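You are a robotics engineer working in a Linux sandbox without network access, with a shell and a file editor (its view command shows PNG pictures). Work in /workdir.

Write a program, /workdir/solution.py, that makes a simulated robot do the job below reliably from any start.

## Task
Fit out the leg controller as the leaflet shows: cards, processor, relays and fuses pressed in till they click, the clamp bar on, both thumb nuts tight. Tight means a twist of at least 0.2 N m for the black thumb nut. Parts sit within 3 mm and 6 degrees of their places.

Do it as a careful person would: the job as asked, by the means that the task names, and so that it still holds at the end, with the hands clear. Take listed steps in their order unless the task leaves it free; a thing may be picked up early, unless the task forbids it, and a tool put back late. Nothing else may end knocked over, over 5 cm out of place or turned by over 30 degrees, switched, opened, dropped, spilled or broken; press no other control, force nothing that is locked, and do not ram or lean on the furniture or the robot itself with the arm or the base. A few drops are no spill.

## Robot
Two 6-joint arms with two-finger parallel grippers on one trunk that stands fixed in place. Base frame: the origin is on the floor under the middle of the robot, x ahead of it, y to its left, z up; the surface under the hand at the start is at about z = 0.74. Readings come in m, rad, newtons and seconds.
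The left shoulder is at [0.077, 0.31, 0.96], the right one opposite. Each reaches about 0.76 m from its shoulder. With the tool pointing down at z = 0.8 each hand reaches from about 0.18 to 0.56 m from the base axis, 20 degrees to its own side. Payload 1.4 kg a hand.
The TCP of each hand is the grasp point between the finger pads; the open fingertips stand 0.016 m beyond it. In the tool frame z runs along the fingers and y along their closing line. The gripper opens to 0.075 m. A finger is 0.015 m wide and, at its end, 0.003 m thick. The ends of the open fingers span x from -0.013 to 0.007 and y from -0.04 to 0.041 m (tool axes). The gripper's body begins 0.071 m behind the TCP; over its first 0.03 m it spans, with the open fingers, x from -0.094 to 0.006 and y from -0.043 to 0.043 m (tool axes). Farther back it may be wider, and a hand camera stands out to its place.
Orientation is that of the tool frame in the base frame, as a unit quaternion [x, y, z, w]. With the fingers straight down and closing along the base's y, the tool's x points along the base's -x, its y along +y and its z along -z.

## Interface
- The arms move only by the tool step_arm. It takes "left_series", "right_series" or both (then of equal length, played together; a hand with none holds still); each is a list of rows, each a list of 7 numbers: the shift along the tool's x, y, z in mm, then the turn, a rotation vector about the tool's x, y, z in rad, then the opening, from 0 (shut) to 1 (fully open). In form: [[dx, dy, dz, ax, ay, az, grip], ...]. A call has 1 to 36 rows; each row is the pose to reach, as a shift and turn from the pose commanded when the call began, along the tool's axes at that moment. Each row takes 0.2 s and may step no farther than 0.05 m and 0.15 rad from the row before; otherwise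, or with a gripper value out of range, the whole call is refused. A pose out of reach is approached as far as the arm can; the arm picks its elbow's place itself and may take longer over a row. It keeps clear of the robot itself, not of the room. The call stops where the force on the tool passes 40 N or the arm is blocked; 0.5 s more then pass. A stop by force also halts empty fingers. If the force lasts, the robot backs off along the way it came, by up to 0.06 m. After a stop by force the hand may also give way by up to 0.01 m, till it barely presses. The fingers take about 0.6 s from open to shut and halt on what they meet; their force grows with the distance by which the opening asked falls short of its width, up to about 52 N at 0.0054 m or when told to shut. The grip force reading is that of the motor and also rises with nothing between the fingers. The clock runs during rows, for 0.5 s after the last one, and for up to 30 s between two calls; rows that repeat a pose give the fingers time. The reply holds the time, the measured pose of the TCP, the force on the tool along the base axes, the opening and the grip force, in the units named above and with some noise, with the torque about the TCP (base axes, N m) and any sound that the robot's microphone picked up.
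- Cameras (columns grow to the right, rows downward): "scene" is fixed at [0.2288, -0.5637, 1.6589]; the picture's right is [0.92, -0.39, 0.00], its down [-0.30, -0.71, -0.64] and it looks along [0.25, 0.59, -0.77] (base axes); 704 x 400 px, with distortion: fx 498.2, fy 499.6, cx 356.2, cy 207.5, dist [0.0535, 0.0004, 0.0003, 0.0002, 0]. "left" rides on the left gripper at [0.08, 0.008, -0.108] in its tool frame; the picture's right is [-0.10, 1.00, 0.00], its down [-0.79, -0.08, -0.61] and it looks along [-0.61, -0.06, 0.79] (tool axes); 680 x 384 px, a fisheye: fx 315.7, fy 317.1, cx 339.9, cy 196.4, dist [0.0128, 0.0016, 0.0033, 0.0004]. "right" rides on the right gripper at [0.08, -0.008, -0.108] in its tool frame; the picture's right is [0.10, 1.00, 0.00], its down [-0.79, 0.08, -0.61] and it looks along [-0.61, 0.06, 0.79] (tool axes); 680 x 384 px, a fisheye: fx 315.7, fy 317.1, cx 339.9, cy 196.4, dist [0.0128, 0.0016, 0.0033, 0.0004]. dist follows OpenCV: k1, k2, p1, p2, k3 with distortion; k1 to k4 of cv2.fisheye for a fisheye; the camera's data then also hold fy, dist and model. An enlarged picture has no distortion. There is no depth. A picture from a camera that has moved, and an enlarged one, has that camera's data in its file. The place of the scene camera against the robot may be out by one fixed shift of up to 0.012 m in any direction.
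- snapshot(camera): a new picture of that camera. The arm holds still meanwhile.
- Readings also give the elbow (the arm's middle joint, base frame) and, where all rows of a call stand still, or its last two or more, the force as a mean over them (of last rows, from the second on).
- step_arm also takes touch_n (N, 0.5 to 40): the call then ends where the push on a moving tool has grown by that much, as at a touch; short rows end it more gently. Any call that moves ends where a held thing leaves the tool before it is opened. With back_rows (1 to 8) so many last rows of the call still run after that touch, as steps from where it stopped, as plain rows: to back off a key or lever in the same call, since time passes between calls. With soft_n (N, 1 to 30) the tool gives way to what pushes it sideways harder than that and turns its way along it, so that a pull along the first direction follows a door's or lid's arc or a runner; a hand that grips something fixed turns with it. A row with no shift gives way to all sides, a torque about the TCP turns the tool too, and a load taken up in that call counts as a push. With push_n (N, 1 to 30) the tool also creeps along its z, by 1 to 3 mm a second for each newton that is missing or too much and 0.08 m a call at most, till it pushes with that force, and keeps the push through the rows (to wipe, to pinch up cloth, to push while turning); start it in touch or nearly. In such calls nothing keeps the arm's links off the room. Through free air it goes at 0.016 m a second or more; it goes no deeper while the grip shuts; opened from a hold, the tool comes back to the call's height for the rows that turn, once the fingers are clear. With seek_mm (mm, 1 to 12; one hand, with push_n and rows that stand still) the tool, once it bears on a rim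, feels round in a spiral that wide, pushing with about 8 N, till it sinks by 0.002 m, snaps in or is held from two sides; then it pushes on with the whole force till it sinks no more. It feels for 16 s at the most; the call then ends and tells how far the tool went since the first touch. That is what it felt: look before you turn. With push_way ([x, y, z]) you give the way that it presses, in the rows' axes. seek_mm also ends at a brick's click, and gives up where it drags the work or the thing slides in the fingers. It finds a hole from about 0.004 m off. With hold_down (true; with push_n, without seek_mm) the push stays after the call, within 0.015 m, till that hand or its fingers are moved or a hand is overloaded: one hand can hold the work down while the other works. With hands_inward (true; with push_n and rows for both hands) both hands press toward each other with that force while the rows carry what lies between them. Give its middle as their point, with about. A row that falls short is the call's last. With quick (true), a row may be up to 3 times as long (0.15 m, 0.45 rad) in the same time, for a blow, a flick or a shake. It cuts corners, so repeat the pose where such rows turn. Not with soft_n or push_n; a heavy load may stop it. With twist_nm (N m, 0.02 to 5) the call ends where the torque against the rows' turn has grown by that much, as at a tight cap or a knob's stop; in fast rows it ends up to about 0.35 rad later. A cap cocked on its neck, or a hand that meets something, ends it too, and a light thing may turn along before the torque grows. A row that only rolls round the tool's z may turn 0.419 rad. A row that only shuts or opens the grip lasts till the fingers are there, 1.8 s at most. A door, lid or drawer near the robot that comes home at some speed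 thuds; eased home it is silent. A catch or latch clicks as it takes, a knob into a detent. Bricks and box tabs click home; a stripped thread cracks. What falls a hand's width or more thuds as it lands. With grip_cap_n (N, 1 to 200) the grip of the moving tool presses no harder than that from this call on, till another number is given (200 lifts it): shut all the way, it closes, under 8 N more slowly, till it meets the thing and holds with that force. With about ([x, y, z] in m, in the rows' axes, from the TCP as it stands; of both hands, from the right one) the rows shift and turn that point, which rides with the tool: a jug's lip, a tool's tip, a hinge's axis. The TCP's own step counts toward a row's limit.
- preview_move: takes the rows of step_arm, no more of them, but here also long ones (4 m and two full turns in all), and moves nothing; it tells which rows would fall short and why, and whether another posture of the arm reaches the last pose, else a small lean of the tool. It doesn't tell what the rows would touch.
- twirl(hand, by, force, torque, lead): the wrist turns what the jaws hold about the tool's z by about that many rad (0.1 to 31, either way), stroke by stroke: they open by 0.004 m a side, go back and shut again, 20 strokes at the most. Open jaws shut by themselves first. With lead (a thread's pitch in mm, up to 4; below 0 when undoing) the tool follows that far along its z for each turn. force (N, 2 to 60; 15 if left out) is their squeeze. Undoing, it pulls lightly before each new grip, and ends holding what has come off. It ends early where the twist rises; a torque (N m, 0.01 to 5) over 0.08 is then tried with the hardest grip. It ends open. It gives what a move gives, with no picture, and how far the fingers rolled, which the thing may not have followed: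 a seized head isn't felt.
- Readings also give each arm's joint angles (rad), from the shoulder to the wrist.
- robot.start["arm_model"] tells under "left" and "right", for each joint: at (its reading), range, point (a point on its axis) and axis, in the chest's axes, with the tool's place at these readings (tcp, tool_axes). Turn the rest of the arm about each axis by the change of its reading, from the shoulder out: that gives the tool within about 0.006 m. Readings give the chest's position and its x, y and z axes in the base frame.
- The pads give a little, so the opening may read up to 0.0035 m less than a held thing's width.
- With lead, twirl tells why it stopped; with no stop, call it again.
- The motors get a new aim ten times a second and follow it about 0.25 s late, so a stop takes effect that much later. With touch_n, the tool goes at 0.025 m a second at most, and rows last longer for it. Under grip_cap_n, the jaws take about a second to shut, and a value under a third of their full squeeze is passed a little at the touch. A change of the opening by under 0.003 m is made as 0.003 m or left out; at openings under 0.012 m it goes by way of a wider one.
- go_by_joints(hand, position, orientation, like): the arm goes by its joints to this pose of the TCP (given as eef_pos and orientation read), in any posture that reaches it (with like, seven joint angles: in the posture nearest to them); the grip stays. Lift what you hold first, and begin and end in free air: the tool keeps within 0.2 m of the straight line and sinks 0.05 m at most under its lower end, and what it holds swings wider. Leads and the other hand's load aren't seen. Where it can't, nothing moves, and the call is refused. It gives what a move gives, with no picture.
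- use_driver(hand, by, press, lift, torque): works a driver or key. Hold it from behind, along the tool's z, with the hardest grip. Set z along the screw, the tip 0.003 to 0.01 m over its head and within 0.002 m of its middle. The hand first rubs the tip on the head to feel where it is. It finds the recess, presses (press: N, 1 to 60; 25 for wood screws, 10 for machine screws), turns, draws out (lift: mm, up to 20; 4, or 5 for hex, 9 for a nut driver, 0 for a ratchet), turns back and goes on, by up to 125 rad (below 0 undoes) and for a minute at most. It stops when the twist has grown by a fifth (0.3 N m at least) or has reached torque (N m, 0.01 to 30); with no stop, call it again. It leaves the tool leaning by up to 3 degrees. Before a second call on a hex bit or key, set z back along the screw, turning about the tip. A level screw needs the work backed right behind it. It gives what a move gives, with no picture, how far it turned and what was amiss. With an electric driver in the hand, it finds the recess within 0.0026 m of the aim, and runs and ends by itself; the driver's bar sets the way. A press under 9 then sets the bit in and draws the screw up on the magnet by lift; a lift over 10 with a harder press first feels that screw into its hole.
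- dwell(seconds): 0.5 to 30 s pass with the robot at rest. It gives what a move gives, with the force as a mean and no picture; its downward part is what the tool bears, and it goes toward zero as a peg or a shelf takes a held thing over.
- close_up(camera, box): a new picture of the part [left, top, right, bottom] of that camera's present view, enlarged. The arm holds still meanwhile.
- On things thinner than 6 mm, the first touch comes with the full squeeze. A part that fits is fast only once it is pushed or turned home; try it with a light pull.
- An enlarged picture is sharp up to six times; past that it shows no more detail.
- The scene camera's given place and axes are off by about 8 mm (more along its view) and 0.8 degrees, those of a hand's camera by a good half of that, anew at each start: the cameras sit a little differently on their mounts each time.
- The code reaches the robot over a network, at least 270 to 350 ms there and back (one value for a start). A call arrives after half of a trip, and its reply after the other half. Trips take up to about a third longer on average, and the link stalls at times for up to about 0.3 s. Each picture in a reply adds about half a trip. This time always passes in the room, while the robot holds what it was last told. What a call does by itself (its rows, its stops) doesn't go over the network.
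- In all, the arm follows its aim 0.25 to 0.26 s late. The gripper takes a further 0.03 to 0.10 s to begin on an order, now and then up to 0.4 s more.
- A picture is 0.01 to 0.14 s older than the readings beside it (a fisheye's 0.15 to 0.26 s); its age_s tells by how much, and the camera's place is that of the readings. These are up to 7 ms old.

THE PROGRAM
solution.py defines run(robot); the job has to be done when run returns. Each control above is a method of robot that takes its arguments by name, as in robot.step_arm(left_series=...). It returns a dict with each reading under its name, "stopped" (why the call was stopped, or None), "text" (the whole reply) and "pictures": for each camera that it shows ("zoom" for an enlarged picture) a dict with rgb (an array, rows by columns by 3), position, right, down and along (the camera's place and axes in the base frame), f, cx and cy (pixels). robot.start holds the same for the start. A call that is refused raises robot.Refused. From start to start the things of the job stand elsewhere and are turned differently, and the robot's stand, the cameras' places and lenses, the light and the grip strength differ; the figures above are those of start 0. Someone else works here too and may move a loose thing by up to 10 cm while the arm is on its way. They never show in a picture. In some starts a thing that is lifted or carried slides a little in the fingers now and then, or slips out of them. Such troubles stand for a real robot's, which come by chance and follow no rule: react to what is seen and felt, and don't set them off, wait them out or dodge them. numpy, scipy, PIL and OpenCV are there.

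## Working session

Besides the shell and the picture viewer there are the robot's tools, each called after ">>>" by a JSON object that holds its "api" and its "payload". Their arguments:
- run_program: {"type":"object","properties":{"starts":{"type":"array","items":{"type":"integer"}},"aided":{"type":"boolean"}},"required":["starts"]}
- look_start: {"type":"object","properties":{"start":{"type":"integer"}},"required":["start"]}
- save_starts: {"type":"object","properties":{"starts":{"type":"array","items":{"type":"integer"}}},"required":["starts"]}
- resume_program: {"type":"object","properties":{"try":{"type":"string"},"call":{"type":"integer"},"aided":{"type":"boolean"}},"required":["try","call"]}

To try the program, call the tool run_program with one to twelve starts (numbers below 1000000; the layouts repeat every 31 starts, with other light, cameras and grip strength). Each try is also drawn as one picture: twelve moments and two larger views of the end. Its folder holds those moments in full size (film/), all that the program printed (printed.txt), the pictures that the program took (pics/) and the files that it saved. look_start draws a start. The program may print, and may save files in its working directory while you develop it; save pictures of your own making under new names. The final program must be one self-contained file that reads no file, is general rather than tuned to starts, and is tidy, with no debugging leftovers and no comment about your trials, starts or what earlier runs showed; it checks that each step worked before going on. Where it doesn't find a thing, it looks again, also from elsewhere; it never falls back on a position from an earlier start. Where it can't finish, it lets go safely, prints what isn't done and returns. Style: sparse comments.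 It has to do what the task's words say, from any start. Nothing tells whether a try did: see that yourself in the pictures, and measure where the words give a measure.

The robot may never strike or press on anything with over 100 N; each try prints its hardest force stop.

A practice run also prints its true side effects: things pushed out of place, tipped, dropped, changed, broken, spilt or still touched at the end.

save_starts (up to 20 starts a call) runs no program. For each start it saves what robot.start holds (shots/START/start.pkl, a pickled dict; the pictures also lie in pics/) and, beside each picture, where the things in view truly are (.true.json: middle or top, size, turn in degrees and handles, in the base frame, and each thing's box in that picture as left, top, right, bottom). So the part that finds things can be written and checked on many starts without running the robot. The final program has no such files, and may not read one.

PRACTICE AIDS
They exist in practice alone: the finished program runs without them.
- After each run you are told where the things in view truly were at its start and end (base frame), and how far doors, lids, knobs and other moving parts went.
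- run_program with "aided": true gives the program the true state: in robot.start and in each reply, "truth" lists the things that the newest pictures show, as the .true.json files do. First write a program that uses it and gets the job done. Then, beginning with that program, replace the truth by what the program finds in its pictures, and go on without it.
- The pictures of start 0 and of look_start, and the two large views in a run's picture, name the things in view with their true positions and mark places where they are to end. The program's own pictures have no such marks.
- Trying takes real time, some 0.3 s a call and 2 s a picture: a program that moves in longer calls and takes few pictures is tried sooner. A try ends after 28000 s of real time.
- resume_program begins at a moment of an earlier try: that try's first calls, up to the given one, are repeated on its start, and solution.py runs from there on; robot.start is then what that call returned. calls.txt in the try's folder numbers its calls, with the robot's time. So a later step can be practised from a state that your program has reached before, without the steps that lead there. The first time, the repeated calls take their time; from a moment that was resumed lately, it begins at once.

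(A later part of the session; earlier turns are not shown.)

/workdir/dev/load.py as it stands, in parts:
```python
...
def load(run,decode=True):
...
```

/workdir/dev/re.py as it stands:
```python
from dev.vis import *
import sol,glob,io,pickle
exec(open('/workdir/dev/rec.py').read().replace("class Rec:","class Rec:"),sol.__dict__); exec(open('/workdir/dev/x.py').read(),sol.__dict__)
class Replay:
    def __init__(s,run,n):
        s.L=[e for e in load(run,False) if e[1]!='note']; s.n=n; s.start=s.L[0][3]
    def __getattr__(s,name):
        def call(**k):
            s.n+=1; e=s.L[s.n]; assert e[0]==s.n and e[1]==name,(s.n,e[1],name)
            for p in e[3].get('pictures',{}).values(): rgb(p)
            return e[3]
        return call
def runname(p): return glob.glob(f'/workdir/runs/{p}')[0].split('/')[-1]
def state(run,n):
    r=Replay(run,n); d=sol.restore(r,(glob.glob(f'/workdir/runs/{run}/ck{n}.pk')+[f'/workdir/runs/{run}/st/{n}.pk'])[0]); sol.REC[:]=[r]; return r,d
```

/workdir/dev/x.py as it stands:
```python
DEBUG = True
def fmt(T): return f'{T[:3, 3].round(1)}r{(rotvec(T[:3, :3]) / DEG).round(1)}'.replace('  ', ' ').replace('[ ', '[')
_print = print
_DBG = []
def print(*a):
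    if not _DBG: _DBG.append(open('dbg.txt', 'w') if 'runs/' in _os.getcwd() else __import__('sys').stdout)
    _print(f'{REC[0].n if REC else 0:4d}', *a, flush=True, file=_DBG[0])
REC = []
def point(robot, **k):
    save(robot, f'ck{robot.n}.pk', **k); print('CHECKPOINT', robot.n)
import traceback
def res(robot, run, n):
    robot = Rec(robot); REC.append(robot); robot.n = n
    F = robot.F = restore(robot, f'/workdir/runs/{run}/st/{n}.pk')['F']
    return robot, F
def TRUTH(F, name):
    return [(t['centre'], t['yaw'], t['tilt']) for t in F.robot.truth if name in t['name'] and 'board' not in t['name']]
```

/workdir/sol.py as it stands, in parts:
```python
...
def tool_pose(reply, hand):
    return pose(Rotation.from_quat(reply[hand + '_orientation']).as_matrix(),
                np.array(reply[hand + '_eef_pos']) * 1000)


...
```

```bash
cd /workdir && cat dev/lg; cat dev/sm; dev/sm 043 2>&1 | cut -c1-1500 | head -40
```

```text
#!/bin/bash
# dev/lg RUN [from [to]]
grep -v -e holder -e cand -e ' sight ' -e ' way ' -e anchored -e ' hold ' -e 'changed by as much' /workdir/runs/$1/dbg.txt | awk -v a=${2:-0} -v b=${3:-99999} '$1>=a && $1<=b' | sed 's/  */ /g' | cut -c1-${W:-170}
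#!/bin/bash
# dev/sm RUNNUMBER : troubles and milestones
for d in /workdir/runs/$1_start*; do echo "== ${d##*/}: $(grep ' time ' $d/dbg.txt | awk '{printf "%s ", $1}') $(grep ' time ' $d/dbg.txt | tail -1 | awk '{print $(NF-1)"s"}')"; grep -e TROUBLE -e END -e Giving -e 'Error' -e twists $d/dbg.txt | grep -v 'twists.*\[[^]]*$' | awk '!/twists/ || / 0\.[3-9]/' | sed 's/  */ /g' | cut -c1-150 | head -${2:-14}; done
== 043_start1: 76 115 156 213 252 289 367 655 843 1072 1131 1172 1511 1799  2932s
 461 TROUBLE Trouble the red fuse does not find its slots 
 523 TROUBLE Trouble the red fuse does not find its slots 
 590 TROUBLE Trouble the red fuse does not find its slots 
 751 TROUBLE Trouble the orange fuse does not find its slots 
 818 TROUBLE Trouble the orange fuse does not find its slots 
 940 TROUBLE Trouble the green fuse does not find its slots 
1004 TROUBLE Trouble the green fuse does not find its slots 
1344 TROUBLE Lost the thumb nut has left its stud 
1377 TROUBLE Lost the thumb nut has left its stud 
1405 TROUBLE Lost the thumb nut has left its stud 
1434 TROUBLE Lost the thumb nut has left its stud 
1467 TROUBLE Lost the thumb nut has left its stud 
1507 twists 0.04 [0.23 0.26 0.41 0.39]
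1795 twists 0.02 [0.1 0.23 0.1 0.35 0.26 0.27 0.49]
== 043_start14: 76 119 193 269 314 370 454 513 624  967s
 552 TROUBLE Trouble the fingers did not get round the orange fuse 
 554 TROUBLE Trouble the right arm was stopped in row 3 (right hand): the force on the tool passed its limit at 40 N (the readings are from after the 
 557 TROUBLE Trouble the right arm was stopped in row 7 (right hand): the force on the tool passed its limit at 40 N (the readings are from after the 
 697 TROUBLE Lost the green fuse is not where it was 
 767 TROUBLE Trouble no green fuse was found 
 827 TROUBLE Trouble no green fuse was found 
 887 TROUBLE Trouble no green fuse was found 
 947 TROUBLE Trouble no green fuse was found 
1007 TROUBLE Trouble no green fuse was found 
1067 TROUBLE Trouble no green fuse was found 
1127 TROUBLE Trouble no green fuse was found 
1187 TROUBLE Trouble no green fuse was found 
1247 TROUBLE Trouble no green fuse was found 
1307 TROUBLE Trouble no green fuse was found 
== 043_start2: 75 117 158 215 254 328 392 450 547 604 730 769 999 1475  2241s
 283 TROUBLE Trouble the relay does not show as expected 
 705 TROUBLE Trouble the yellow fuse does not find its slots 
 995 twists 0.02 [-0.01 0.03 0.05 -0.01 0.02 0.08 0.02 0.06 -0.01 0.11 0.2 0.26 0.3 0.34 0.48]
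1471 twists 0.03 [0.04 0.07 0.2 0.2 0.24 0.39 0.4 ]
1476 END []
== 043_start20: 73 108 167 227 267 324 417 470 544 666  974s
 566 TROUBLE Trouble the green fuse does not show as expected 
 576 TROUBLE Trouble the green fuse does not show as expected 
 586 TROUBLE Trouble the green fuse does not show as expected 
```

```bash
cd /workdir && W=200 dev/lg 043_start9 740 960 | head -90
```

```text
 741 nut [-0.1 0. 3.9]r[-0.2 -0.1 -0. ]
 745 stroke 9 3.9 24.9 -0.03 False
 751 stroke 10 3.5 24.9 0.05 False
 758 stroke 11 3.2 23.4 -0.01 False
 762 nut [-0.2 0.1 2.9]r[-0.2 -0.1 -0. ]
 765 stroke 12 2.9 24.9 0.03 False
 771 stroke 13 2.5 24.9 0.04 False
 779 stroke 14 2.2 22.8 0.05 False
 783 nut [-0. -0.1 1.9]r[-0.1 -0.1 -0. ]
 786 stroke 15 1.9 24.6 0.1 False
 812 twists 0.04 [0.29 0.46 0.29 0.31 0.2 0.24 0.2 0.18 0.16 0.24 0.14 0.16 0.14 0.14 0.14 0.04 0.05 0.04 0.08]
 817 TROUBLE Trouble the fingers did not get round the thumb nut 
 823 pushed? 0.35 0.35 [-1.3 -0. 3.7]
 825 pushed? 0.43 0.43 [-3.1 1.3 -6.4]
 825 inspect thumb nut 0.33 0.64 [565.9 147.8 819.2]r[0.6 -3.8 -90.4] 3 [-0.7 -0.5 -1.1]
 827 pushed? 0.4 0.4 [ 1.5 -0.9 -2.5]
 827 inspect thumb nut 0.41 0.6 [565.1 148.7 820.3]r[-1. -0.3 0.8] 1 [-1.1 0.3 0. ]
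 827 stands [-0.2 -0.9 2. ]r[0.3 -1. 0. ]
 829 nut [-0. -0.2 1.9]r[-0. 0. 0.]
 834 nut [-0.4 0.1 1.2]r[-0. -0.1 -0. ]
 839 ! stopped in row 21 (left hand): the held thing left the tool; the commanded pose is now the measured one None
 839 stroke 0 1.2 0.0 -0.03 True
 839 TROUBLE Lost the thumb nut has left its stud 
 845 pushed? 0.37 0.37 [-1.2 -0.9 0.6]
 853 pushed? 0.39 0.4 [ 0.9 0.9 -0. ]
 855 inspect thumb nut 0.32 0.74 [566.1 150.3 821. ]r[-0.4 0.1 57.4] 1 [-0.7 1.1 2.4]
 857 inspect thumb nut 0.32 0.5 [566.4 149.9 820.8]r[1.4 -1.5 -45.9] 1 [-0.6 0.6 2.3]
 859 inspect thumb nut 0.36 0.51 [566.7 149.3 820.4]r[-0.5 -0. 76.2] 1 [-0.1 0.1 1.9]
 859 stands [-0.4 0.3 2.1]r[0.3 -0.3 0. ]
 861 nut [-0.6 0.7 0.2]r[-0. -0. -0.]
 866 nut [-0.3 0.3 0.9]r[-0.1 -0.1 -0. ]
 871 ! stopped in row 16 (left hand): the held thing left the tool; the commanded pose is now the measured one None
 871 stroke 0 0.9 0.6 0.02 True
 871 TROUBLE Lost the thumb nut has left its stud 
 877 pushed? 0.34 0.34 [-0.4 1.3 -0.3]
 879 pushed? 0.29 0.3 [-1.1 -1.7 -0.2]
 885 pushed? 0.32 0.32 [0.8 0. 0.6]
 887 inspect thumb nut 0.32 0.81 [566.4 149.2 819.1]r[0.3 -4.5 -86.9] 3 [ 0.3 0.2 -0.2]
 889 pushed? 0.38 0.39 [ 0.8 1.1 -0.9]
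 889 inspect thumb nut 0.39 0.76 [566.7 148.8 818.5]r[ 1.7 -1.9 -136.4] 1 [ 0.7 -0.4 -0.9]
 889 stands [0.4 0.9 0.2]r[1.8 -0.9 0. ]
 891 nut [-0.4 0.4 0.9]r[0. -0. 0.]
 895 nut [-0.3 0.2 1. ]r[-0.2 -0.1 -0. ]
 900 stroke 0 1.0 0.0 0.01 False
 900 TROUBLE Lost the thumb nut has left its stud 
 906 pushed? 0.36 0.36 [-1.6 -0.4 0.4]
 910 pushed? 0.33 0.31 [ 0.1 -1.6 1.4]
 914 pushed? 0.37 0.37 [ 2. 0.7 -0.2]
 916 inspect thumb nut 0.33 0.6 [564.8 151.5 820.8]r[-0.3 -2.2 73.1] 1 [-0.5 1.3 2.1]
 918 inspect thumb nut 0.34 0.48 [564.9 151. 820.7]r[ 2.7 -0.3 -104.1] 2 [-0.4 0.9 2. ]
 920 inspect thumb nut 0.37 0.56 [564.9 150.1 820.6]r[-0.6 -0.9 -136. ] 2 [-0.2 0.1 1.9]
 920 stands [-0.2 0.2 2.3]r[-0.2 -0.8 -0. ]
 922 nut [-0.7 0.7 0.3]r[-0. -0.1 -0. ]
 928 nut [-0.5 0.5 0.7]r[-0.2 -0.1 -0. ]
 935 stroke 0 0.7 0.0 0.04 False
 935 TROUBLE Lost the thumb nut has left its stud 
 941 pushed? 0.36 0.35 [-0.8 -0.1 0. ]
 949 pushed? 0.37 0.37 [ 1.2 0.4 -0.4]
 951 inspect thumb nut 0.32 0.73 [563.8 151. 820.6]r[-0.5 -1.4 50.3] 1 [-0.6 0.5 1.8]
 953 inspect thumb nut 0.33 0.42 [564. 151.1 820.7]r[-2.3 -1.4 129.6] 1 [-0.4 0.6 2. ]
 955 inspect thumb nut 0.35 0.56 [563.9 150.4 820.8]r[-0.7 -0.5 -107.6] 1 [-0.2 0. 2.1]
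 955 stands [-0.1 0.1 2.5]r[-0.2 -0.7 -0. ]
 957 TROUBLE Trouble the thumb nut is not on its stud 
```

```bash
cd /workdir && cat dev/hv.py | head -60; cat dev/tr.py; cat dev/tx.py; grep -n "thumb nut\|^class Kind\|NUTS\b" src/27_kinds.py; grep -n "def nut_model" -A14 src/25_things.py
```

```text
# python3 -m dev.hv RUN:call ... : held part drawn on the picture of that call (state just before it)
from dev.re import *
ims=[]
for a in sys.argv[1:]:
    run,n=a.split(':'); n=int(n); run=runname(run+'*') if '_' not in run else run
    r,d=state(run,n-1); F=d['F']; k=r.L[n][2]; arm=F.arms[HANDS.index(k['camera'])]
    view=F.look(arm)
    held=[a.part for a in F.arms if a.part]
    part=held[0] if held else min(F.world.parts,key=lambda p:norm(p.centre-arm.pose[:3,3]))
    others=F.surroundings(part,arm)
    im=draw(view,[(part.model,part.pose)],others,a)
    ims.append(cv2.resize(im,(520,520),interpolation=cv2.INTER_AREA))
mont(ims,'/workdir/tmp/a.png',min(3,len(ims)))
# python3 -m dev.tr RUN a b hand : readings and leads between two calls
from dev.re import *
run,a,b=sys.argv[1],int(sys.argv[2]),int(sys.argv[3]); h=sys.argv[4]
L=[e for e in load(run,False) if e[1]!='note']
for n in range(a,b+1):
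    _,name,k,r=L[n]
    if name=='close_up':
        print(n,'pic',[(t['name'],t['centre'],t['yaw'],t['tilt']) for t in r.get('truth',[]) if len(sys.argv)>5 and sys.argv[5] in t['name'] and 'board' not in t['name']]); continue
    rows=k.get(h+'_series')
    print(n,name,len(rows) if rows else '',np.array(rows[-1][:3]).round(1) if rows else '',(np.array(r[h+'_eef_pos'])*1000).round(1),r.get(h+'_mean force',r[h+'_contact_force']),round(r[h+'_finger_gap']*1000,1),{a:b for a,b in k.items() if 'series' not in a and a not in('push_way','like','position','orientation')},(r['stopped'] or '')[:60])
# python3 -m dev.tx RUN hand n... : texts, tool poses and rows
from dev.re import *
run,h=sys.argv[1:3]
L=[e for e in load(run,False) if e[1]!='note']
for n in map(int,sys.argv[3:]):
    _,name,k,r=L[n]
    rows=k.get(h+'_series')
    print(n,name,np.round(rows[-1],2) if rows else '', 'q',r.get(h+'_joint angles'),'tq',r.get(h+'_wrist_torque'))
    print('   ',' | '.join(l for l in r['text'].split('\n') if not l.startswith(('left_','right_','chest','clock')))[:600])
1:class Kind:
54:NUTS = Kind('thumb nut', NUT, ['dark', 'gold'], [(*post, POST_TOP + BAR_HEIGHT) for post in POSTS],
60:KINDS = [CARDS, PROCESSORS, RELAYS, *FUSE_KINDS, BARS, NUTS]
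122:def nut_model():
123-    return Model([rod((0, 0), 12.6, (5, 14), 'dark', sides=20), rod((0, 0), (12.6, 12), (14, 15), 'dark', sides=20),
124-                  rod((0, 0), 7.3, (0, 5), 'gold'),
125-                  rod((0, 0), 3.2, span(15, 0.04), 'slot', sides=12), rod((0, 0), 3.6, span(0, 0.04), 'slot', sides=12)])
126-
127-
128-CHASSIS, CARD_BOARD, FUSE_BOARD = chassis_model(), card_board_model(), fuse_board_model()
129-CARD, PROCESSOR, RELAY, BAR, NUT = card_model(), processor_model(), relay_model(), bar_model(), nut_model()
130-FUSES = {colour: fuse_model(colour) for colour in FUSE_COLOURS}
131-LEAFLET = Model([Solid(*[[(x + a, y, z) for a, y in ((0, -210), (2, -210), (2, 210), (0, 210))]
132-                         for x, z in ((0, 7), (148.5, 264))], 'white')])
133-LEAFLET_FOOT = Model([box((0, 50), span(0, 420), (0, 1), 'white'), box((-30, 0), span(0, 460), (0, 1), 'mat')])
```

```bash
cd /workdir && export OMP_NUM_THREADS=1 OPENBLAS_NUM_THREADS=1 && python3 -m dev.tr 043_start9 783 842 left "thumb nut" | cut -c1-220
```

```text
783 pic [('black thumb nut', [0.601, 0.418, 0.758], -11.0, 0), ('black thumb nut', [0.562, 0.15, 0.826], 49.0, 0)]
784 step_arm 4 [ 2.1 -2.8  0.3] [560.9 148.4 833.7] [-2.5, 1.3, -0.1] 43.8 {} 
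785 step_arm 1 [0. 0. 0.] [561.6 150.9 831.3] [-1.65, 1.15, -0.24] 25.2 {'grip_cap_n': 15} 
786 step_arm 22 [-5.5  4.  -0.9] [565.2 147.1 834.8] [-7.17, -0.25, -1.79] 24.6 {} 
787 step_arm 2 [-5.7  2.3  3.6] [565.2 146.4 835.1] [-0.7, 0.4, -0.7] 24.6 {} 
788 step_arm 1 [0. 0. 0.] [565.2 146.4 835.1] [2.39, -0.73, 0.08] 43.5 {'grip_cap_n': 200} 
789 step_arm 22 [ 5.2 -3.  -0.7] [539.2 147.9 835. ] [-5.3, 0.38, 2.55] 43.5 {} 
790 step_arm 4 [-4.7 -4.6  2.7] [566.7 150.7 833. ] [-3.3, 1.3, -0.5] 43.5 {} 
791 step_arm 4 [ 3.4  6.2 -2. ] [561.3 152.2 830.6] [2.7, -1.1, 0.3] 43.5 {} 
792 step_arm 3 [-1.9 -1.4 -0.7] [562.2 152.7 832. ] [7.6, -3.2, -0.4] 43.5 {} 
793 step_arm 1 [0. 0. 0.] [562.  152.8 831.2] [-4.25, 1.69, -0.02] 24.3 {'grip_cap_n': 200} 
794 step_arm 3 [2.6 0.5 0.4] [561.9 153.  830.9] [3.11, -2.86, 0.6] 24.3 {} 
795 step_arm 3 [0.2 0.3 0.2] [562.3 153.5 830.7] [1.45, -2.64, 0.33] 24.3 {} 
796 step_arm 3 [0.1 0.3 0.1] [562.9 153.4 830.9] [1.97, -1.92, 0.36] 24.3 {} 
797 step_arm 3 [0.1 0.3 0.1] [562.9 153.  831.1] [0.68, -0.92, 0.67] 24.3 {} 
798 step_arm 3 [0.1 0.3 0.1] [563.  153.  830.9] [1.85, -1.02, 1.39] 24.3 {} 
799 step_arm 3 [0.1 0.3 0. ] [563.1 153.1 830.9] [4.24, -1.73, 0.28] 24.3 {} 
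800 step_arm 3 [ 0.1  0.3 -0. ] [563.2 153.  831.1] [2.22, -1.07, 0.57] 24.3 {} 
801 step_arm 3 [ 0.   0.3 -0.1] [563.4 153.2 831.2] [2.4, -1.0, 0.11] 24.3 {} 
802 step_arm 3 [ 0.   0.3 -0.1] [563.2 152.2 831. ] [1.79, -0.77, 0.57] 24.3 {} 
803 step_arm 3 [-0.   0.3 -0.1] [563.5 152.8 831.3] [2.45, -1.28, -0.12] 24.3 {} 
804 step_arm 3 [-0.1  0.2 -0.2] [563.5 152.6 831.5] [1.52, -0.93, 0.11] 24.3 {} 
805 step_arm 3 [-0.1  0.3 -0.2] [563.6 152.3 831.6] [-4.98, 0.8, 0.26] 24.3 {} 
806 step_arm 3 [-0.1  0.3 -0.2] [563.6 152.6 832. ] [-4.08, 0.62, 0.16] 24.3 {} 
807 step_arm 3 [-0.2  0.3 -0.2] [563.6 152.6 832.2] [-4.41, 0.0, -0.34] 24.3 {} 
808 step_arm 3 [-0.2  0.3 -0.3] [563.6 152.8 832.5] [-3.05, -0.3, 0.18] 24.3 {} 
809 step_arm 3 [-0.2  0.3 -0.3] [563.6 153.  833. ] [-3.06, -0.05, 0.02] 24.3 {} 
810 step_arm 3 [-0.3  0.3 -0.3] [563.5 152.  833.1] [-3.0, 0.0, -0.12] 24.3 {} 
811 step_arm 3 [-0.3  0.4 -0.3] [563.8 153.4 833.8] [-6.29, 0.27, -0.25] 24.3 {} 
812 step_arm 3 [-0.3  0.4 -0.3] [563.8 153.4 834.1] [-4.84, 0.3, 0.06] 24.3 {} 
813 step_arm 2 [-2.   0.9  2. ] [563.6 153.1 834.2] [4.5, 0.0, 0.0] 24.3 {} 
814 step_arm 1 [0. 0. 0.] [562.9 152.9 833.1] [4.02, -0.42, 0.6] 43.2 {'grip_cap_n': 200} 
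815 step_arm 22 [-0.  -2.5  2.1] [538.5 148.1 834.3] [-10.03, 2.3, 1.31] 42.9 {} 
816 step_arm 4 [-4.9 -4.8  2.6] [538.9 148.1 834.3] [-4.6, -0.3, 3.5] 42.9 {} 
817 step_arm 6 [-8.3 -8.2  4.5] [539.3 148.1 834.1] [-6.7, -1.6, 5.6] 42.6 {} 
818 step_arm 7 [ 26.4  27.2 -19. ] [537.4 147.5 835.5] [-2.9, 0.7, -0.1] 43.2 {} 
819 step_arm 9 [-15.5   1.7 -38.4] [538.3 145.6 874. ] [-3.1, 1.5, -1.0] 43.2 {} 
820 step_arm 2 [0. 0. 0.] [538.4 145.6 874.1] [-1.65, 0.71, -0.63] 43.2 {} 
821 step_arm   [538.4 145.6 874.2] [-1.6, 0.7, -0.8] 43.2 {} 
822 step_arm 14 [-39.6  12.4  -6.7] [555.  175.1 895.2] [3.46, -0.41, 0.29] 75.0 {} 
823 pic [('black thumb nut', [0.601, 0.418, 0.758], -11.0, 0), ('black thumb nut', [0.562, 0.15, 0.826], 147.0, 0)]
824 step_arm 13 [-43.    4.7   7.5] [561.6 214.6 879.5] [-4.27, -1.38, 0.19] 75.0 {} 
825 pic [('black thumb nut', [0.601, 0.418, 0.758], -11.0, 0), ('black thumb nut', [0.562, 0.15, 0.826], 147.0, 0)]
826 step_arm 21 [3.7 9.8 4.3] [553.8 207.8 879.2] [0.26, 0.21, -0.49] 75.0 {} 
827 pic [('black thumb nut', [0.601, 0.418, 0.758], -11.0, 0), ('black thumb nut', [0.562, 0.15, 0.826], 147.0, 0)]
828 step_arm 16 [  8.6 -32.6  48.3] [562.1 150.6 875.4] [1.5, -0.05, 0.57] 42.9 {} 
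829 pic [('black thumb nut', [0.601, 0.418, 0.758], -11.0, 0), ('black thumb nut', [0.562, 0.15, 0.826], 147.0, 0)]
830 step_arm 3 [3.7 0.1 6.1] [561.4 150.8 868. ] [0.4, -0.7, 1.3] 42.9 {} 
831 step_arm 3 [ 3.3 -0.6  5.7] [561.4 150.  861.7] [1.8, 0.1, 0.9] 42.9 {} 
832 step_arm 3 [3.5 0.1 6.3] [560.8 150.4 854. ] [-0.1, 0.3, 0.0] 42.9 {} 
833 step_arm 5 [ 3.3 -0.2  5.8] [561.4 149.6 849. ] [0.2, 0.0, 1.0] 42.9 {} 
834 pic [('black thumb nut', [0.601, 0.418, 0.758], -11.0, 0), ('black thumb nut', [0.562, 0.15, 0.826], 147.0, 0)]
835 step_arm 3 [3.  0.3 4.8] [561.5 149.6 844.3] [0.8, 0.5, 0.9] 42.9 {} 
836 step_arm 4 [3.4 0.4 5.4] [559.1 150.7 835.2] [0.0, 1.4, 1.0] 42.9 {} 
837 step_arm 4 [ 1.5 -1.   3.5] [560.6 149.7 830.9] [-0.9, 0.9, 0.9] 42.9 {} 
838 step_arm 1 [0. 0. 0.] [561.3 151.3 830.8] [-0.09, 0.15, 0.54] 25.2 {'grip_cap_n': 15} 
839 step_arm 21 [-4.9  3.4 -2.2] [568.2 138.5 842.2] [-6.46, -1.41, 0.3] 0.0 {} stopped in row 21 (left hand): the held thing left the tool;
840 step_arm 2 [0. 0. 0.] [568.  138.3 842. ] [0.48, -0.03, -0.11] 0.0 {} 
841 step_arm 9 [-22.   -1.5 -33.1] [564.9 138.9 875.4] [-0.3, -0.8, -0.6] 0.0 {} 
842 step_arm 2 [0. 0. 0.] [565.  138.9 875.4] [-0.43, 0.12, -0.68] 0.0 {} 
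```

```bash
cd /workdir && export OMP_NUM_THREADS=1 OPENBLAS_NUM_THREADS=1 && python3 -m dev.tx 043_start9 left 779 780 781 782 784 786 789 790 792 812 815 817 839 | cut -c1-400; sed -n 60,159p src/10_geom.py
```

```text
779 step_arm [-1.7   1.79 -0.43  1.11 -0.01  1.89  0.  ] q [0.206, 1.009, 0.0, 0.918, 0.991, 1.044, -1.121] tq [-0.01, 0.01, 0.05]
    left joints allow a turn about the tool's z of: [0.873, -3.316]
780 step_arm [-10.83   1.63   6.67  -0.02  -0.03   0.02   0.  ] q [0.206, 1.009, 0.0, 0.918, 0.991, 1.04, -1.119] tq [0.07, 0.12, -0.02]
    left joints allow a turn about the tool's z of: [0.873, -3.316]
781 step_arm [0.   0.   0.   0.   0.   0.   0.58] q [0.209, 1.011, 0.0, 0.916, 0.995, 1.045, -1.119] tq [0.01, -0.02, -0.01]
    left joints allow a turn about the tool's z of: [0.873, -3.316]
782 step_arm [ 7.32 -4.09 -2.18 -1.12  0.06 -1.88  0.58] q [0.358, 0.998, 0.0, 0.925, 1.026, 2.021, 1.107] tq [0.0, 0.0, -0.01]
    left joints allow a turn about the tool's z of: [3.316, -0.873]
784 step_arm [ 2.08 -2.76  0.34 -0.    0.    0.    0.58] q [0.365, 1.019, 0.0, 0.888, 1.044, 2.025, 1.112] tq [-0.01, 0.04, 0.0]
    left joints allow a turn about the tool's z of: [0.873, -0.873]
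786 step_arm [-5.5   4.03 -0.92  1.1  -0.02  1.89  0.  ] q [0.204, 1.016, 0.0, 0.901, 1.018, 1.058, -1.127] tq [0.02, -0.07, 0.1]
    left joints allow a turn about the tool's z of: [0.873, -1.047]
789 step_arm [ 5.22 -3.01 -0.71 -1.11  0.04 -1.89  0.58] q [0.372, 1.004, 0.0, 0.904, 1.117, 1.993, 1.091] tq [-0.09, 0.09, -0.09]
    left joints allow a turn about the tool's z of: [3.316, -0.873]
790 step_arm [-4.71 -4.61  2.7   0.01 -0.02 -0.02  0.58] q [0.36, 1.03, 0.0, 0.874, 1.035, 2.032, 1.114] tq [-0.01, 0.02, -0.01]
    left joints allow a turn about the tool's z of: [0.873, -0.873]
792 step_arm [-1.92 -1.37 -0.66  0.   -0.   -0.    0.58] q [0.358, 1.025, 0.0, 0.887, 1.045, 2.028, 1.115] tq [0.01, 0.03, 0.01]
    left joints allow a turn about the tool's z of: [3.316, -0.873]
812 step_arm [-0.29  0.43 -0.33  0.06 -0.    0.1   0.  ] q [0.195, 1.014, 0.0, 0.908, 1.025, 1.061, -1.126] tq [-0.11, 0.02, 0.11]
    left joints allow a turn about the tool's z of: [0.873, -1.745]
815 step_arm [-0.01 -2.5   2.08 -1.1   0.03 -1.88  0.58] q [0.372, 1.005, 0.0, 0.904, 1.119, 1.993, 1.091] tq [-0.08, 0.01, -0.07]
    left joints allow a turn about the tool's z of: [3.316, -0.873]
817 step_arm [-8.3  -8.22  4.45  0.03 -0.03 -0.04  0.58] q [0.372, 1.011, 0.0, 0.894, 1.124, 1.995, 1.096] tq [-0.08, -0.01, -0.11]
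    left joints allow a turn about the tool's z of: [0.873, -0.873]
839 step_arm [-4.93  3.41 -2.24  1.04 -0.    1.79  0.  ] q [0.213, 0.986, 0.0, 0.941, 0.953, 1.047, -1.051] tq [-0.03, -0.02, -0.03]
    left joints allow a turn about the tool's z of: [0.873, -3.142] | stopped in row 21 (left hand): the held thing left the tool; the commanded pose is now the measured one
    T = np.zeros((len(R), 4, 4))
    T[:, :3, :3], T[:, :3, 3], T[:, 3, 3] = R, p, 1
    return T


def backed(T, d):
    """A tool pose drawn back along its fingers."""
    return T @ pose(None, [0, 0, -d])


def shifted(T, d):
    return pose(T[:3, :3], T[:3, 3] + d)


def turned(T, w, about):
    R = rot(w)
    return pose(R @ T[:3, :3], R @ (T[:3, 3] - about) + about)


def between(A, B, s):
    w = rotvec(A[:3, :3].T @ B[:3, :3])
    return pose(A[:3, :3] @ rot(w * s), A[:3, 3] + (B[:3, 3] - A[:3, 3]) * s)


def yaw_of(T):
    return math.atan2(T[1, 0], T[0, 0])


def wrap(a):
    return (a + math.pi) % (2 * math.pi) - math.pi


def frame(z, y):
    z = unit(z)
    y = unit(y - z * np.dot(y, z))
    return np.column_stack([np.cross(y, z), y, z])


# ---------------------------------------------------------------- kinematics

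ARM_BASE = {'left': np.array([60., 300., 960.]), 'right': np.array([60., -300., 960.])}
SHOULDER, UPPER, FORE, ELBOW_BEND, WRIST = 20.0, 264.0, 252.3, 0.2402, 74.0
TCP_IN_WRIST = np.array([44.0, 0.0, 166.3])
Q_LOW = np.array([-2.4, -1.536, 0.035, -1.536, -1.536, -2.059])
Q_HIGH = np.array([2.4, 2.059, 2.75, 1.536, 1.536, 2.059])


def ik_many(hand, R, p, offset=0.0):
    """Joint angles for n tool poses, and how far (rad) each stays from the arm's limits."""
    W = p - R @ TCP_IN_WRIST - ARM_BASE[hand]
    az = np.arctan2(W[:, 1], W[:, 0])
    c, s = np.cos(az), np.sin(az)
    x, z = R[:, :, 0], R[:, :, 2]
    zr, zn = z[:, 0] * c + z[:, 1] * s, z[:, 1] * c - z[:, 0] * s
    pitch = np.arctan2(zr, z[:, 2]) % (2 * math.pi)
    pitch = np.where(pitch > 5.5, pitch - 2 * math.pi, pitch)
    sp, cp = np.sin(pitch), np.cos(pitch)
    x0 = np.column_stack([cp * c, cp * s, -sp])
    roll = np.arctan2((np.cross(x0, x) * z).sum(1), (x0 * x).sum(1))
    r = np.hypot(W[:, 0], W[:, 1]) - WRIST * sp - SHOULDER
    h = W[:, 2] - WRIST * cp
    d = np.hypot(r, h)
    bend = np.arccos(np.clip((d * d - UPPER ** 2 - FORE ** 2) / (2 * UPPER * FORE), -1, 1))
    q2 = np.arctan2(r, h) - np.arctan2(FORE * np.sin(bend), UPPER + FORE * np.cos(bend))
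    q3 = bend + ELBOW_BEND
    q = np.column_stack([az, q2, q3, pitch - q2 - q3, np.arcsin(np.clip(zn, -1, 1)), roll]) - offset
    margin = np.minimum(q - Q_LOW, Q_HIGH - q).min(1)
    return q, np.minimum(margin, np.minimum((UPPER + FORE - d - 2) / 80, q[:, 2] - ELBOW_BEND - 0.15))


def ik(hand, T):
    q, margin = ik_many(hand, T[None, :3, :3], T[None, :3, 3])
    return q[0], float(margin[0])


def fk(hand, q):
    """The tool's pose, and each joint's point and axis."""
    radial = np.array([math.cos(q[0]), math.sin(q[0]), 0])
    side = np.array([-radial[1], radial[0], 0])

    def along(a):
        return radial * math.sin(a) + EZ * math.cos(a)

    shoulder = ARM_BASE[hand] + SHOULDER * radial
    elbow = shoulder + UPPER * along(q[1])
    wrist = elbow + FORE * along(q[1] + q[2] - ELBOW_BEND)
    d = along(q[1] + q[2] + q[3])
    centre = wrist + WRIST * d
    z = d * math.cos(q[4]) + side * math.sin(q[4])
    x0 = along(q[1] + q[2] + q[3] + math.pi / 2)
    y0 = side * math.cos(q[4]) - d * math.sin(q[4])
    c, s = math.cos(q[5]), math.sin(q[5])
    R = np.column_stack([x0 * c + y0 * s, y0 * c - x0 * s, z])
    points = np.array([ARM_BASE[hand], shoulder, elbow, wrist, centre, centre])
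    return pose(R, centre + R @ TCP_IN_WRIST), points, np.array([EZ, side, side, side, -x0, z])


def jacobian(hand, q):
    T, points, axes = fk(hand, q)
    return np.vstack([np.cross(axes, T[:3, 3] - points).T, axes.T])
```

```bash
cd /workdir && export OMP_NUM_THREADS=1 OPENBLAS_NUM_THREADS=1 && python3 -m dev.tr 043_start9 735 783 left "thumb nut" | cut -c1-160
```

```text
735 step_arm 2 [-0.3  1.2  0.7] [560.2 150.1 833. ] [0.9, -1.3, 0.9] 43.2 {} 
736 step_arm 1 [0. 0. 0.] [561.1 151.3 831.9] [1.33, -0.32, 0.08] 24.9 {'grip_cap_n': 15} 
737 step_arm 22 [-5.7  2.4 -1.7] [563.8 153.2 834.9] [-4.73, -0.5, -3.08] 24.9 {} 
738 step_arm 2 [-0.7  2.1  3.1] [563.7 152.8 834.8] [3.6, -0.9, 0.8] 24.9 {} 
739 step_arm 1 [0. 0. 0.] [562.3 152.8 833.3] [3.79, -0.8, -0.22] 43.8 {'grip_cap_n': 200} 
740 step_arm 22 [-0.3 -3.   0.2] [560.8 152.9 837.8] [-5.45, 2.85, -0.66] 43.8 {} 
741 pic [('black thumb nut', [0.601, 0.418, 0.758], -11.0, 0), ('black thumb nut', [0.562, 0.15, 0.828], 27.0, 0)]
742 step_arm 4 [ 3.8 -1.5  1.1] [560.4 150.3 833.5] [-3.2, 1.6, 0.4] 43.8 {} 
743 step_arm 2 [-0.3 -0.1 -1.3] [560.3 150.  833.8] [6.6, -2.1, 0.7] 43.8 {} 
744 step_arm 1 [0. 0. 0.] [559.3 149.3 835.1] [-1.02, 0.73, -0.07] 24.9 {'grip_cap_n': 15} 
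745 step_arm 22 [-5.6  2.6 -1.1] [562.5 156.  837. ] [-5.36, 0.75, -0.97] 24.9 {} 
746 step_arm 2 [ 1.6  1.7 -0.9] [562.5 156.  837. ] [1.5, -0.5, 0.9] 24.9 {} 
747 step_arm 1 [0. 0. 0.] [562.5 156.  837. ] [-1.02, 0.13, -0.09] 43.8 {'grip_cap_n': 200} 
748 step_arm 22 [-1.6 -2.   3.5] [560.4 153.6 836.1] [-6.04, 3.01, -0.47] 43.8 {} 
749 step_arm 4 [ 3.  -2.5 -0.2] [561.1 150.2 834.4] [-4.0, 2.6, 0.0] 43.8 {} 
750 step_arm 1 [0. 0. 0.] [560.4 150.2 833.3] [-0.78, 0.49, -0.03] 25.2 {'grip_cap_n': 15} 
751 step_arm 22 [-4.8  3.4 -1.1] [563.  155.3 835.1] [-4.25, 0.57, -1.62] 24.9 {} 
752 step_arm 2 [1.8 2.1 0.8] [563.  155.1 835. ] [0.3, -0.2, -0.1] 24.9 {} 
753 step_arm 1 [0. 0. 0.] [563.  154.9 835. ] [-1.05, 0.06, -0.02] 42.9 {'grip_cap_n': 200} 
754 step_arm 22 [-2.  -2.6  2. ] [560.3 153.4 836.8] [-5.56, 2.85, -0.22] 42.9 {} 
755 step_arm 4 [ 3.3 -2.4  0.9] [560.3 148.7 833.5] [0.1, 0.5, 0.1] 42.9 {} 
756 step_arm 2 [-0.9  0.7 -0.3] [560.5 149.7 833.3] [-1.9, 1.6, 0.2] 42.9 {} 
757 step_arm 1 [0. 0. 0.] [561.2 151.1 831.2] [-1.01, 0.92, -0.43] 25.5 {'grip_cap_n': 15} 
758 step_arm 22 [-4.9  3.1 -1.4] [565.6 145.  835.2] [-4.77, -1.49, -2.48] 23.4 {} 
759 step_arm 3 [-8.   2.5  6. ] [565.3 143.9 835.1] [0.2, -1.0, -0.3] 23.4 {} 
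760 step_arm 1 [0. 0. 0.] [565.4 143.9 835.1] [1.85, -0.52, 0.17] 43.5 {'grip_cap_n': 200} 
761 step_arm 22 [ 6.7 -3.6 -2.8] [560.  152.6 836. ] [-6.1, 2.8, -0.75] 43.5 {} 
762 pic [('black thumb nut', [0.601, 0.418, 0.758], -11.0, 0), ('black thumb nut', [0.562, 0.15, 0.827], 43.0, 0)]
763 step_arm 4 [ 3.  -2.1  0.6] [560.8 149.2 834.1] [-2.9, 1.8, 0.1] 43.5 {} 
764 step_arm 1 [0. 0. 0.] [561.  151.  831.6] [-0.1, 0.33, -0.16] 24.9 {'grip_cap_n': 15} 
765 step_arm 22 [-5.5  3.3 -1.3] [564.2 151.3 834.9] [-4.15, -0.11, -1.94] 24.9 {} 
766 step_arm 2 [-1.8  2.5  2.3] [564.1 150.9 834.9] [1.8, -0.7, 0.5] 24.9 {} 
767 step_arm 1 [0. 0. 0.] [564.1 151.  835. ] [0.71, -0.14, 0.0] 43.8 {'grip_cap_n': 200} 
768 step_arm 22 [ 1.7 -2.9  0.5] [560.3 153.4 835.4] [-3.24, 1.98, -0.54] 43.8 {} 
769 step_arm 4 [ 3.2 -2.6  0.2] [561.1 148.8 833.8] [-2.8, 1.6, -0.4] 43.8 {} 
770 step_arm 1 [0. 0. 0.] [560.8 149.9 832.7] [-2.02, 1.25, -0.05] 24.9 {'grip_cap_n': 15} 
771 step_arm 22 [-5.2  3.7 -1.4] [563.3 153.6 834.8] [-6.32, 0.43, -0.3] 24.9 {} 
772 step_arm 2 [0.1 2.  0.8] [563.3 153.5 835. ] [3.1, -0.7, 0.9] 24.9 {} 
773 step_arm 1 [0. 0. 0.] [563.5 154.  835. ] [0.57, -0.05, 0.26] 43.8 {'grip_cap_n': 200} 
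774 step_arm 22 [-0.  -2.3  1.8] [557.7 149.7 834.3] [-5.91, 2.25, -0.38] 43.8 {} 
775 step_arm 3 [-1.1 -1.9  1.7] [562.  149.5 834.2] [-3.0, 1.7, 0.1] 43.8 {} 
776 step_arm 3 [0.1 1.5 0.7] [561.6 151.  830.1] [1.1, -1.1, -0.9] 43.8 {} 
777 step_arm 3 [-1.3  0.8 -2. ] [560.6 152.4 829.6] [1.0, -1.0, -0.2] 43.8 {} 
778 step_arm 1 [0. 0. 0.] [561.8 152.6 830.4] [-1.5, 0.6, -0.4] 25.5 {'grip_cap_n': 15} 
779 step_arm 22 [-1.7  1.8 -0.4] [566. 144. 835.] [0.15, -2.3, -1.81] 22.8 {} 
780 step_arm 3 [-10.8   1.6   6.7] [566.4 142.7 835.5] [10.1, -2.0, 0.4] 22.8 {} 
781 step_arm 1 [0. 0. 0.] [565.3 142.5 834.8] [-1.73, 0.27, 0.11] 43.8 {'grip_cap_n': 200} 
782 step_arm 22 [ 7.3 -4.1 -2.2] [559.3 152.6 834.4] [-3.29, 1.43, -0.59] 43.8 {} 
783 pic [('black thumb nut', [0.601, 0.418, 0.758], -11.0, 0), ('black thumb nut', [0.562, 0.15, 0.826], 49.0, 0)]
```

```bash
cd /workdir && for s in 1 2 3 5 9; do echo == $s; python3 - <<EOF
import re
t=open('runs/043_start$s/dbg.txt').read()
for m in re.finditer(r'^ *(\d+) +(twists [^\]]*\]|nut \[[^\]]*\]|time.*)',t,re.M):
    s=re.sub(r'\s+',' ',m.group(2))
    if s.startswith('twists'):
        v=[float(x) for x in s[s.index('[')+1:-1].split()]
        print(m.group(1),s[7:11],' '.join('%d'%round(100*x) for x in v))
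    elif s.startswith('nut'):
        print('   h',s.split()[-1][:-1] if s.split()[-1]!=']' else s.split()[-2],end=';')
EOF
done
```

```text
== 1
   h 8.1;   h 7.2;   h 6.5;   h 5.4;   h 4.6;   h 3.5;   h 2.4;   h 0.8;   h 1.2;   h 1.4;   h 1.3;   h 0.9;   h 1.;   h 0.9;   h 1.1;   h 1.3;   h 1.3;1507 0.04 23 26 41 39
   h 1.;   h 6.8;   h 6.8;   h 6.2;   h 5.7;   h 5.;   h 4.2;   h 3.6;   h 3.1;   h 2.4;   h 1.7;1746 0.02 0 3 5 6 6 3 7 10 5 5 1 2
1765 0.02 4 2 11 2 4 2 2 8 0 6 2 5
   h 1.;1783 0.02 6 -4 4 4 2 5 8 7 11 24 17 24
1795 0.02 10 23 10 35 26 27 49
   h 0.7;== 2
   h 6.4;   h 6.1;   h 5.4;   h 4.3;   h 3.5;   h 2.3;947 0.02 2 -1 3 2 3 2 3 3 2 5 2 3 2 3 6 6 2 2 2 8
   h 1.6;973 0.02 -5 1 -1 -1 5 4 1 0 3 -1 2 3 1 0 4 3 0 4 3 1
995 0.02 -1 3 5 -1 2 8 2 6 -1 11 20 26 30 34 48
   h 2.;   h 6.6;   h 6.8;   h 6.5;   h 6.1;   h 5.6;   h 5.1;   h 4.7;   h 4.3;   h 3.8;   h 3.4;   h 3.;   h 2.5;   h 2.1;   h 1.6;1409 0.03 7 5 4 4 0 -1 4 -3
1425 0.03 3 1 1 1 2 4 5 3
   h 1.2;1441 0.03 2 4 2 2 3 5 4 3
1457 0.03 2 3 7 1 7 9 4 7
1471 0.03 4 7 20 20 24 39 40
   h 0.4;== 3
   h 7.4;   h 7.2;   h 6.2;   h 5.;   h 4.6;   h 4.;   h 2.1;1087 0.02 16 17 29 33 44 48
   h 1.7;   h 6.5;   h 6.7;   h 6.;   h 5.4;   h 4.9;1213 0.02 4 1 3 3 2 1 5 -2 1 -2
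1229 0.02 2 6 2 -2 2 0 6 18 34 39
   h 4.6;   h 4.7;   h 4.7;   h 4.2;1289 0.02 -2 0 2 -2 2 0 2 -4 2 0
1304 0.03 6 4 3 -5 0 2 0 3 1 1
   h 3.5;1320 0.02 5 5 4 0 4 1 0 3 3 -1
1335 0.03 -1 3 2 1 3 3 0 2 -2 3
1351 0.02 9 5 4 4 6 6 4 -1 0 6
   h 3.;1367 0.03 2 3 2 3 -1 3 -2 3 1 5
1382 0.02 1 -1 4 4 6 6 -2 4 2 -1
1399 0.03 1 -2 2 -3 0 0 5 5 16 9
   h 2.4;1417 0.03 2 4 8 3 -4 4 19 31 18 39
1434 0.03 -3 1 -1 2 1 2 3 1 2 -1
1449 0.03 8 4 4 4 3 -2 8 3 0 0
   h 2.;1464 0.03 3 -1 2 4 3 39 44
   h 1.8;== 5
   h 6.3;   h 6.4;   h 5.9;   h 4.8;   h 3.7;   h 2.3;934 0.02 6 4 4 4 5 4 2 3 7 0 0 4 6 6 7 1 3 6 5 5
   h 1.5;961 0.02 0 5 2 3 6 5 -1 2 5 -1 2 2 3 0 4 0 0 3 3 -2
982 0.02 4 2 -1 4 5 5 5 4 5 12 11 19 20 29 34 42
   h 0.8;   h 5.8;   h 5.9;   h 5.2;   h 4.8;   h 3.9;   h 2.5;   h 2.1;1173 0.03 -2 4 6 -1 3 2 2 1 4 3 1 2 5 1 -2 7
   h 1.2;1195 0.03 0 0 7 6 2 4 2 7 8 3 3 4 3 -1 1 1
1216 0.03 2 1 0 4 0 7 0 1 2 2 5 2 2 1 -3 5
1237 0.03 1 5 4 0 1 4 5 4 10 3 8 11 18 14 23 29
   h -0.;1261 0.03 16 19 15 13 15 21 12 20 27 22 21 23 19 23 22 56
1284 0.03 20 24 24 22 23 23 29 31 33 31 29 32 29 33 38 39
   h -3.2;== 9
   h 6.4;   h 6.8;   h 5.9;   h 4.9;   h 3.9;   h 2.9;   h 1.9;812 0.04 29 46 29 31 20 24 20 18 16 24 14 16 14 14 14 4 5 4 8
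   h 1.9;   h 1.2;   h 0.2;   h 0.9;   h 0.9;   h 1.;   h 0.3;   h 0.7;   h 0.4;   h 0.8;   h 0.2;   h 0.7;   h 1.4;   h 1.;   h 0.9;   h 0.9;   h 0.6;   h 0.9;   h 0.3;   h 0.8;   h -0.1;   h 0.8;   h -0.4;   h 0.5;   h 0.3;   h 0.8;   h 0.9;   h 1.;   h 0.1;   h 0.9;   h 0.5;   h 0.8;
```

```bash
cd /workdir && export OMP_NUM_THREADS=1 OPENBLAS_NUM_THREADS=1 && cat > dev/nt.py <<'EOF'
# python3 -m dev.nt RUN a b hand : readings with twist
from dev.re import *
run,a,b=sys.argv[1],int(sys.argv[2]),int(sys.argv[3]); h=sys.argv[4]
L=[e for e in load(run,False) if e[1]!='note']
for n in range(a,b+1):
    _,name,k,r=L[n]
    if name=='close_up':
        print(n,'pic',[(t['centre'],t['yaw']) for t in r.get('truth',[]) if 'nut' in t['name']]); continue
    rows=k.get(h+'_series'); T=tool_pose(r,h)
    print(n,len(rows) if rows else name,T[:3,3].round(1),'yaw %.0f lean %.0f'%(math.degrees(math.atan2(T[1,1],T[0,1])),math.degrees(math.acos(-T[2,2]))),np.round(r.get(h+'_mean force',r[h+'_contact_force'])),r[h+'_wrist_torque'],round(r[h+'_finger_gap']*1000,1),(r['stopped'] or '')[:40])
EOF
python3 -m dev.nt 043_start3 1450 1467 left; python3 -m dev.tx 043_start3 left 1460 | head -1; python3 -m dev.nt 043_start3 1404 1418 left;
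```

```text
1450 2 [632.4 115.2 839.3] yaw 36 lean 39 [-4.  0. -1.] [0.04, -0.02, 0.0] 24.5 
1451 1 [632.9 114.6 840.7] yaw 36 lean 39 [-5.  1. -1.] [0.0, -0.03, 0.03] 43.5 
1452 13 [631.6 114.1 836.4] yaw 102 lean 36 [-4.  1. -1.] [0.02, -0.02, -0.06] 43.5 
1453 pic [([0.435, 0.08, 0.825], -28.0), ([0.633, 0.107, 0.827], -73.0)]
1454 5 [631.1 110.5 834.3] yaw 102 lean 35 [-3.  2.  1.] [-0.02, -0.04, -0.07] 43.5 
1455 2 [628.9 110.6 830.6] yaw 102 lean 35 [ 7. -2.  1.] [-0.01, 0.03, -0.02] 43.5 
1456 3 [628.2 111.6 828.8] yaw 102 lean 35 [ 3. -2. -0.] [0.03, 0.04, 0.02] 43.5 
1457 1 [628.3 110.5 828.9] yaw 102 lean 34 [-4.  2. -0.] [-0.15, -0.17, -0.06] 24.8 
1458 3 [628.9 112.5 829.2] yaw 96 lean 35 [ 8. -3. -0.] [-0.24, 0.08, 0.06] 24.8 
1459 3 [628.8 112.7 830. ] yaw 89 lean 35 [ 5. -1.  1.] [-0.24, 0.06, 0.02] 24.8 
1460 3 [628.5 112.8 829.8] yaw 82 lean 35 [ 5. -2.  0.] [-0.15, 0.11, 0.05] 24.8 
1461 3 [628.9 114.  830.2] yaw 76 lean 36 [ 4. -1.  0.] [-0.23, 0.01, 0.07] 24.8 
1462 3 [628.9 114.3 830.5] yaw 70 lean 37 [-0.  0.  0.] [-0.15, -0.03, 0.06] 24.8 
1463 3 [629.4 115.4 831.3] yaw 64 lean 37 [-4.  0. -1.] [-0.06, -0.21, 0.42] 25.0 
1464 3 [629.7 114.8 832. ] yaw 58 lean 38 [-3.  1. -2.] [-0.34, 0.07, 0.47] 25.0 
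1465 2 [629.9 115.1 831.7] yaw 59 lean 38 [-3.  0.  0.] [-0.01, -0.19, 0.18] 25.0 
1466 1 [631.2 114.9 834.4] yaw 58 lean 38 [-6.  1. -0.] [-0.02, 0.01, 0.04] 43.0 
1467 8 [631.6 113.5 858.9] yaw 58 lean 37 [-2.  1. -2.] [-0.06, -0.11, -0.03] 43.0 
1460 step_arm [-0.36  0.52 -0.4   0.07 -0.    0.09  0.  ] q [0.326, 1.033, 0.0, 0.955, 0.538, 1.646, 0.178] tq [-0.15, 0.11, 0.05]
1404 5 [631.2 111.7 835.6] yaw 102 lean 35 [ 1. -0.  1.] [0.0, 0.0, -0.06] 43.7 
1405 3 [628.6 111.5 830.1] yaw 102 lean 35 [ 1. -1. -0.] [0.01, 0.02, 0.0] 43.7 
1406 3 [628.  110.  831.6] yaw 102 lean 35 [-2.  1. -1.] [0.0, 0.0, -0.07] 43.7 
1407 1 [628.9 109.7 831.4] yaw 102 lean 35 [-1.  1. -0.] [-0.04, -0.03, -0.02] 24.8 
1408 3 [629.7 112.7 832.7] yaw 95 lean 35 [ 6. -2.  0.] [0.01, 0.19, 0.05] 24.8 
1409 3 [629.2 112.2 832.3] yaw 89 lean 36 [ 5. -2.  0.] [-0.17, 0.0, 0.07] 24.8 
1410 3 [629.4 112.7 833.4] yaw 82 lean 36 [ 4. -1.  0.] [-0.09, 0.1, 0.11] 24.8 
1411 3 [629.2 113.8 833.1] yaw 76 lean 37 [ 5. -1.  1.] [-0.11, 0.02, 0.06] 24.8 
1412 3 [629.5 114.  833.8] yaw 69 lean 37 [ 6. -2.  1.] [0.03, 0.17, -0.01] 24.8 
1413 3 [629.5 114.4 834. ] yaw 63 lean 38 [-2.  1. -1.] [-0.11, -0.02, 0.07] 24.8 
1414 3 [630.  115.5 834.4] yaw 57 lean 38 [-4.  0. -2.] [-0.07, 0.06, 0.22] 24.8 
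1415 3 [630.8 115.  834.9] yaw 51 lean 38 [-7.  1. -1.] [-0.19, -0.1, 0.34] 24.8 
1416 3 [632.  114.3 835.7] yaw 44 lean 40 [-6.  1. -1.] [-0.27, 0.08, 0.21] 24.5 
1417 3 [633.  113.6 836.3] yaw 38 lean 40 [-7.  1. -1.] [-0.37, -0.04, 0.42] 24.3 
1418 2 [633.3 113.4 836.1] yaw 38 lean 40 [-5.  1. -1.] [-0.11, -0.32, 0.21] 24.3 
```

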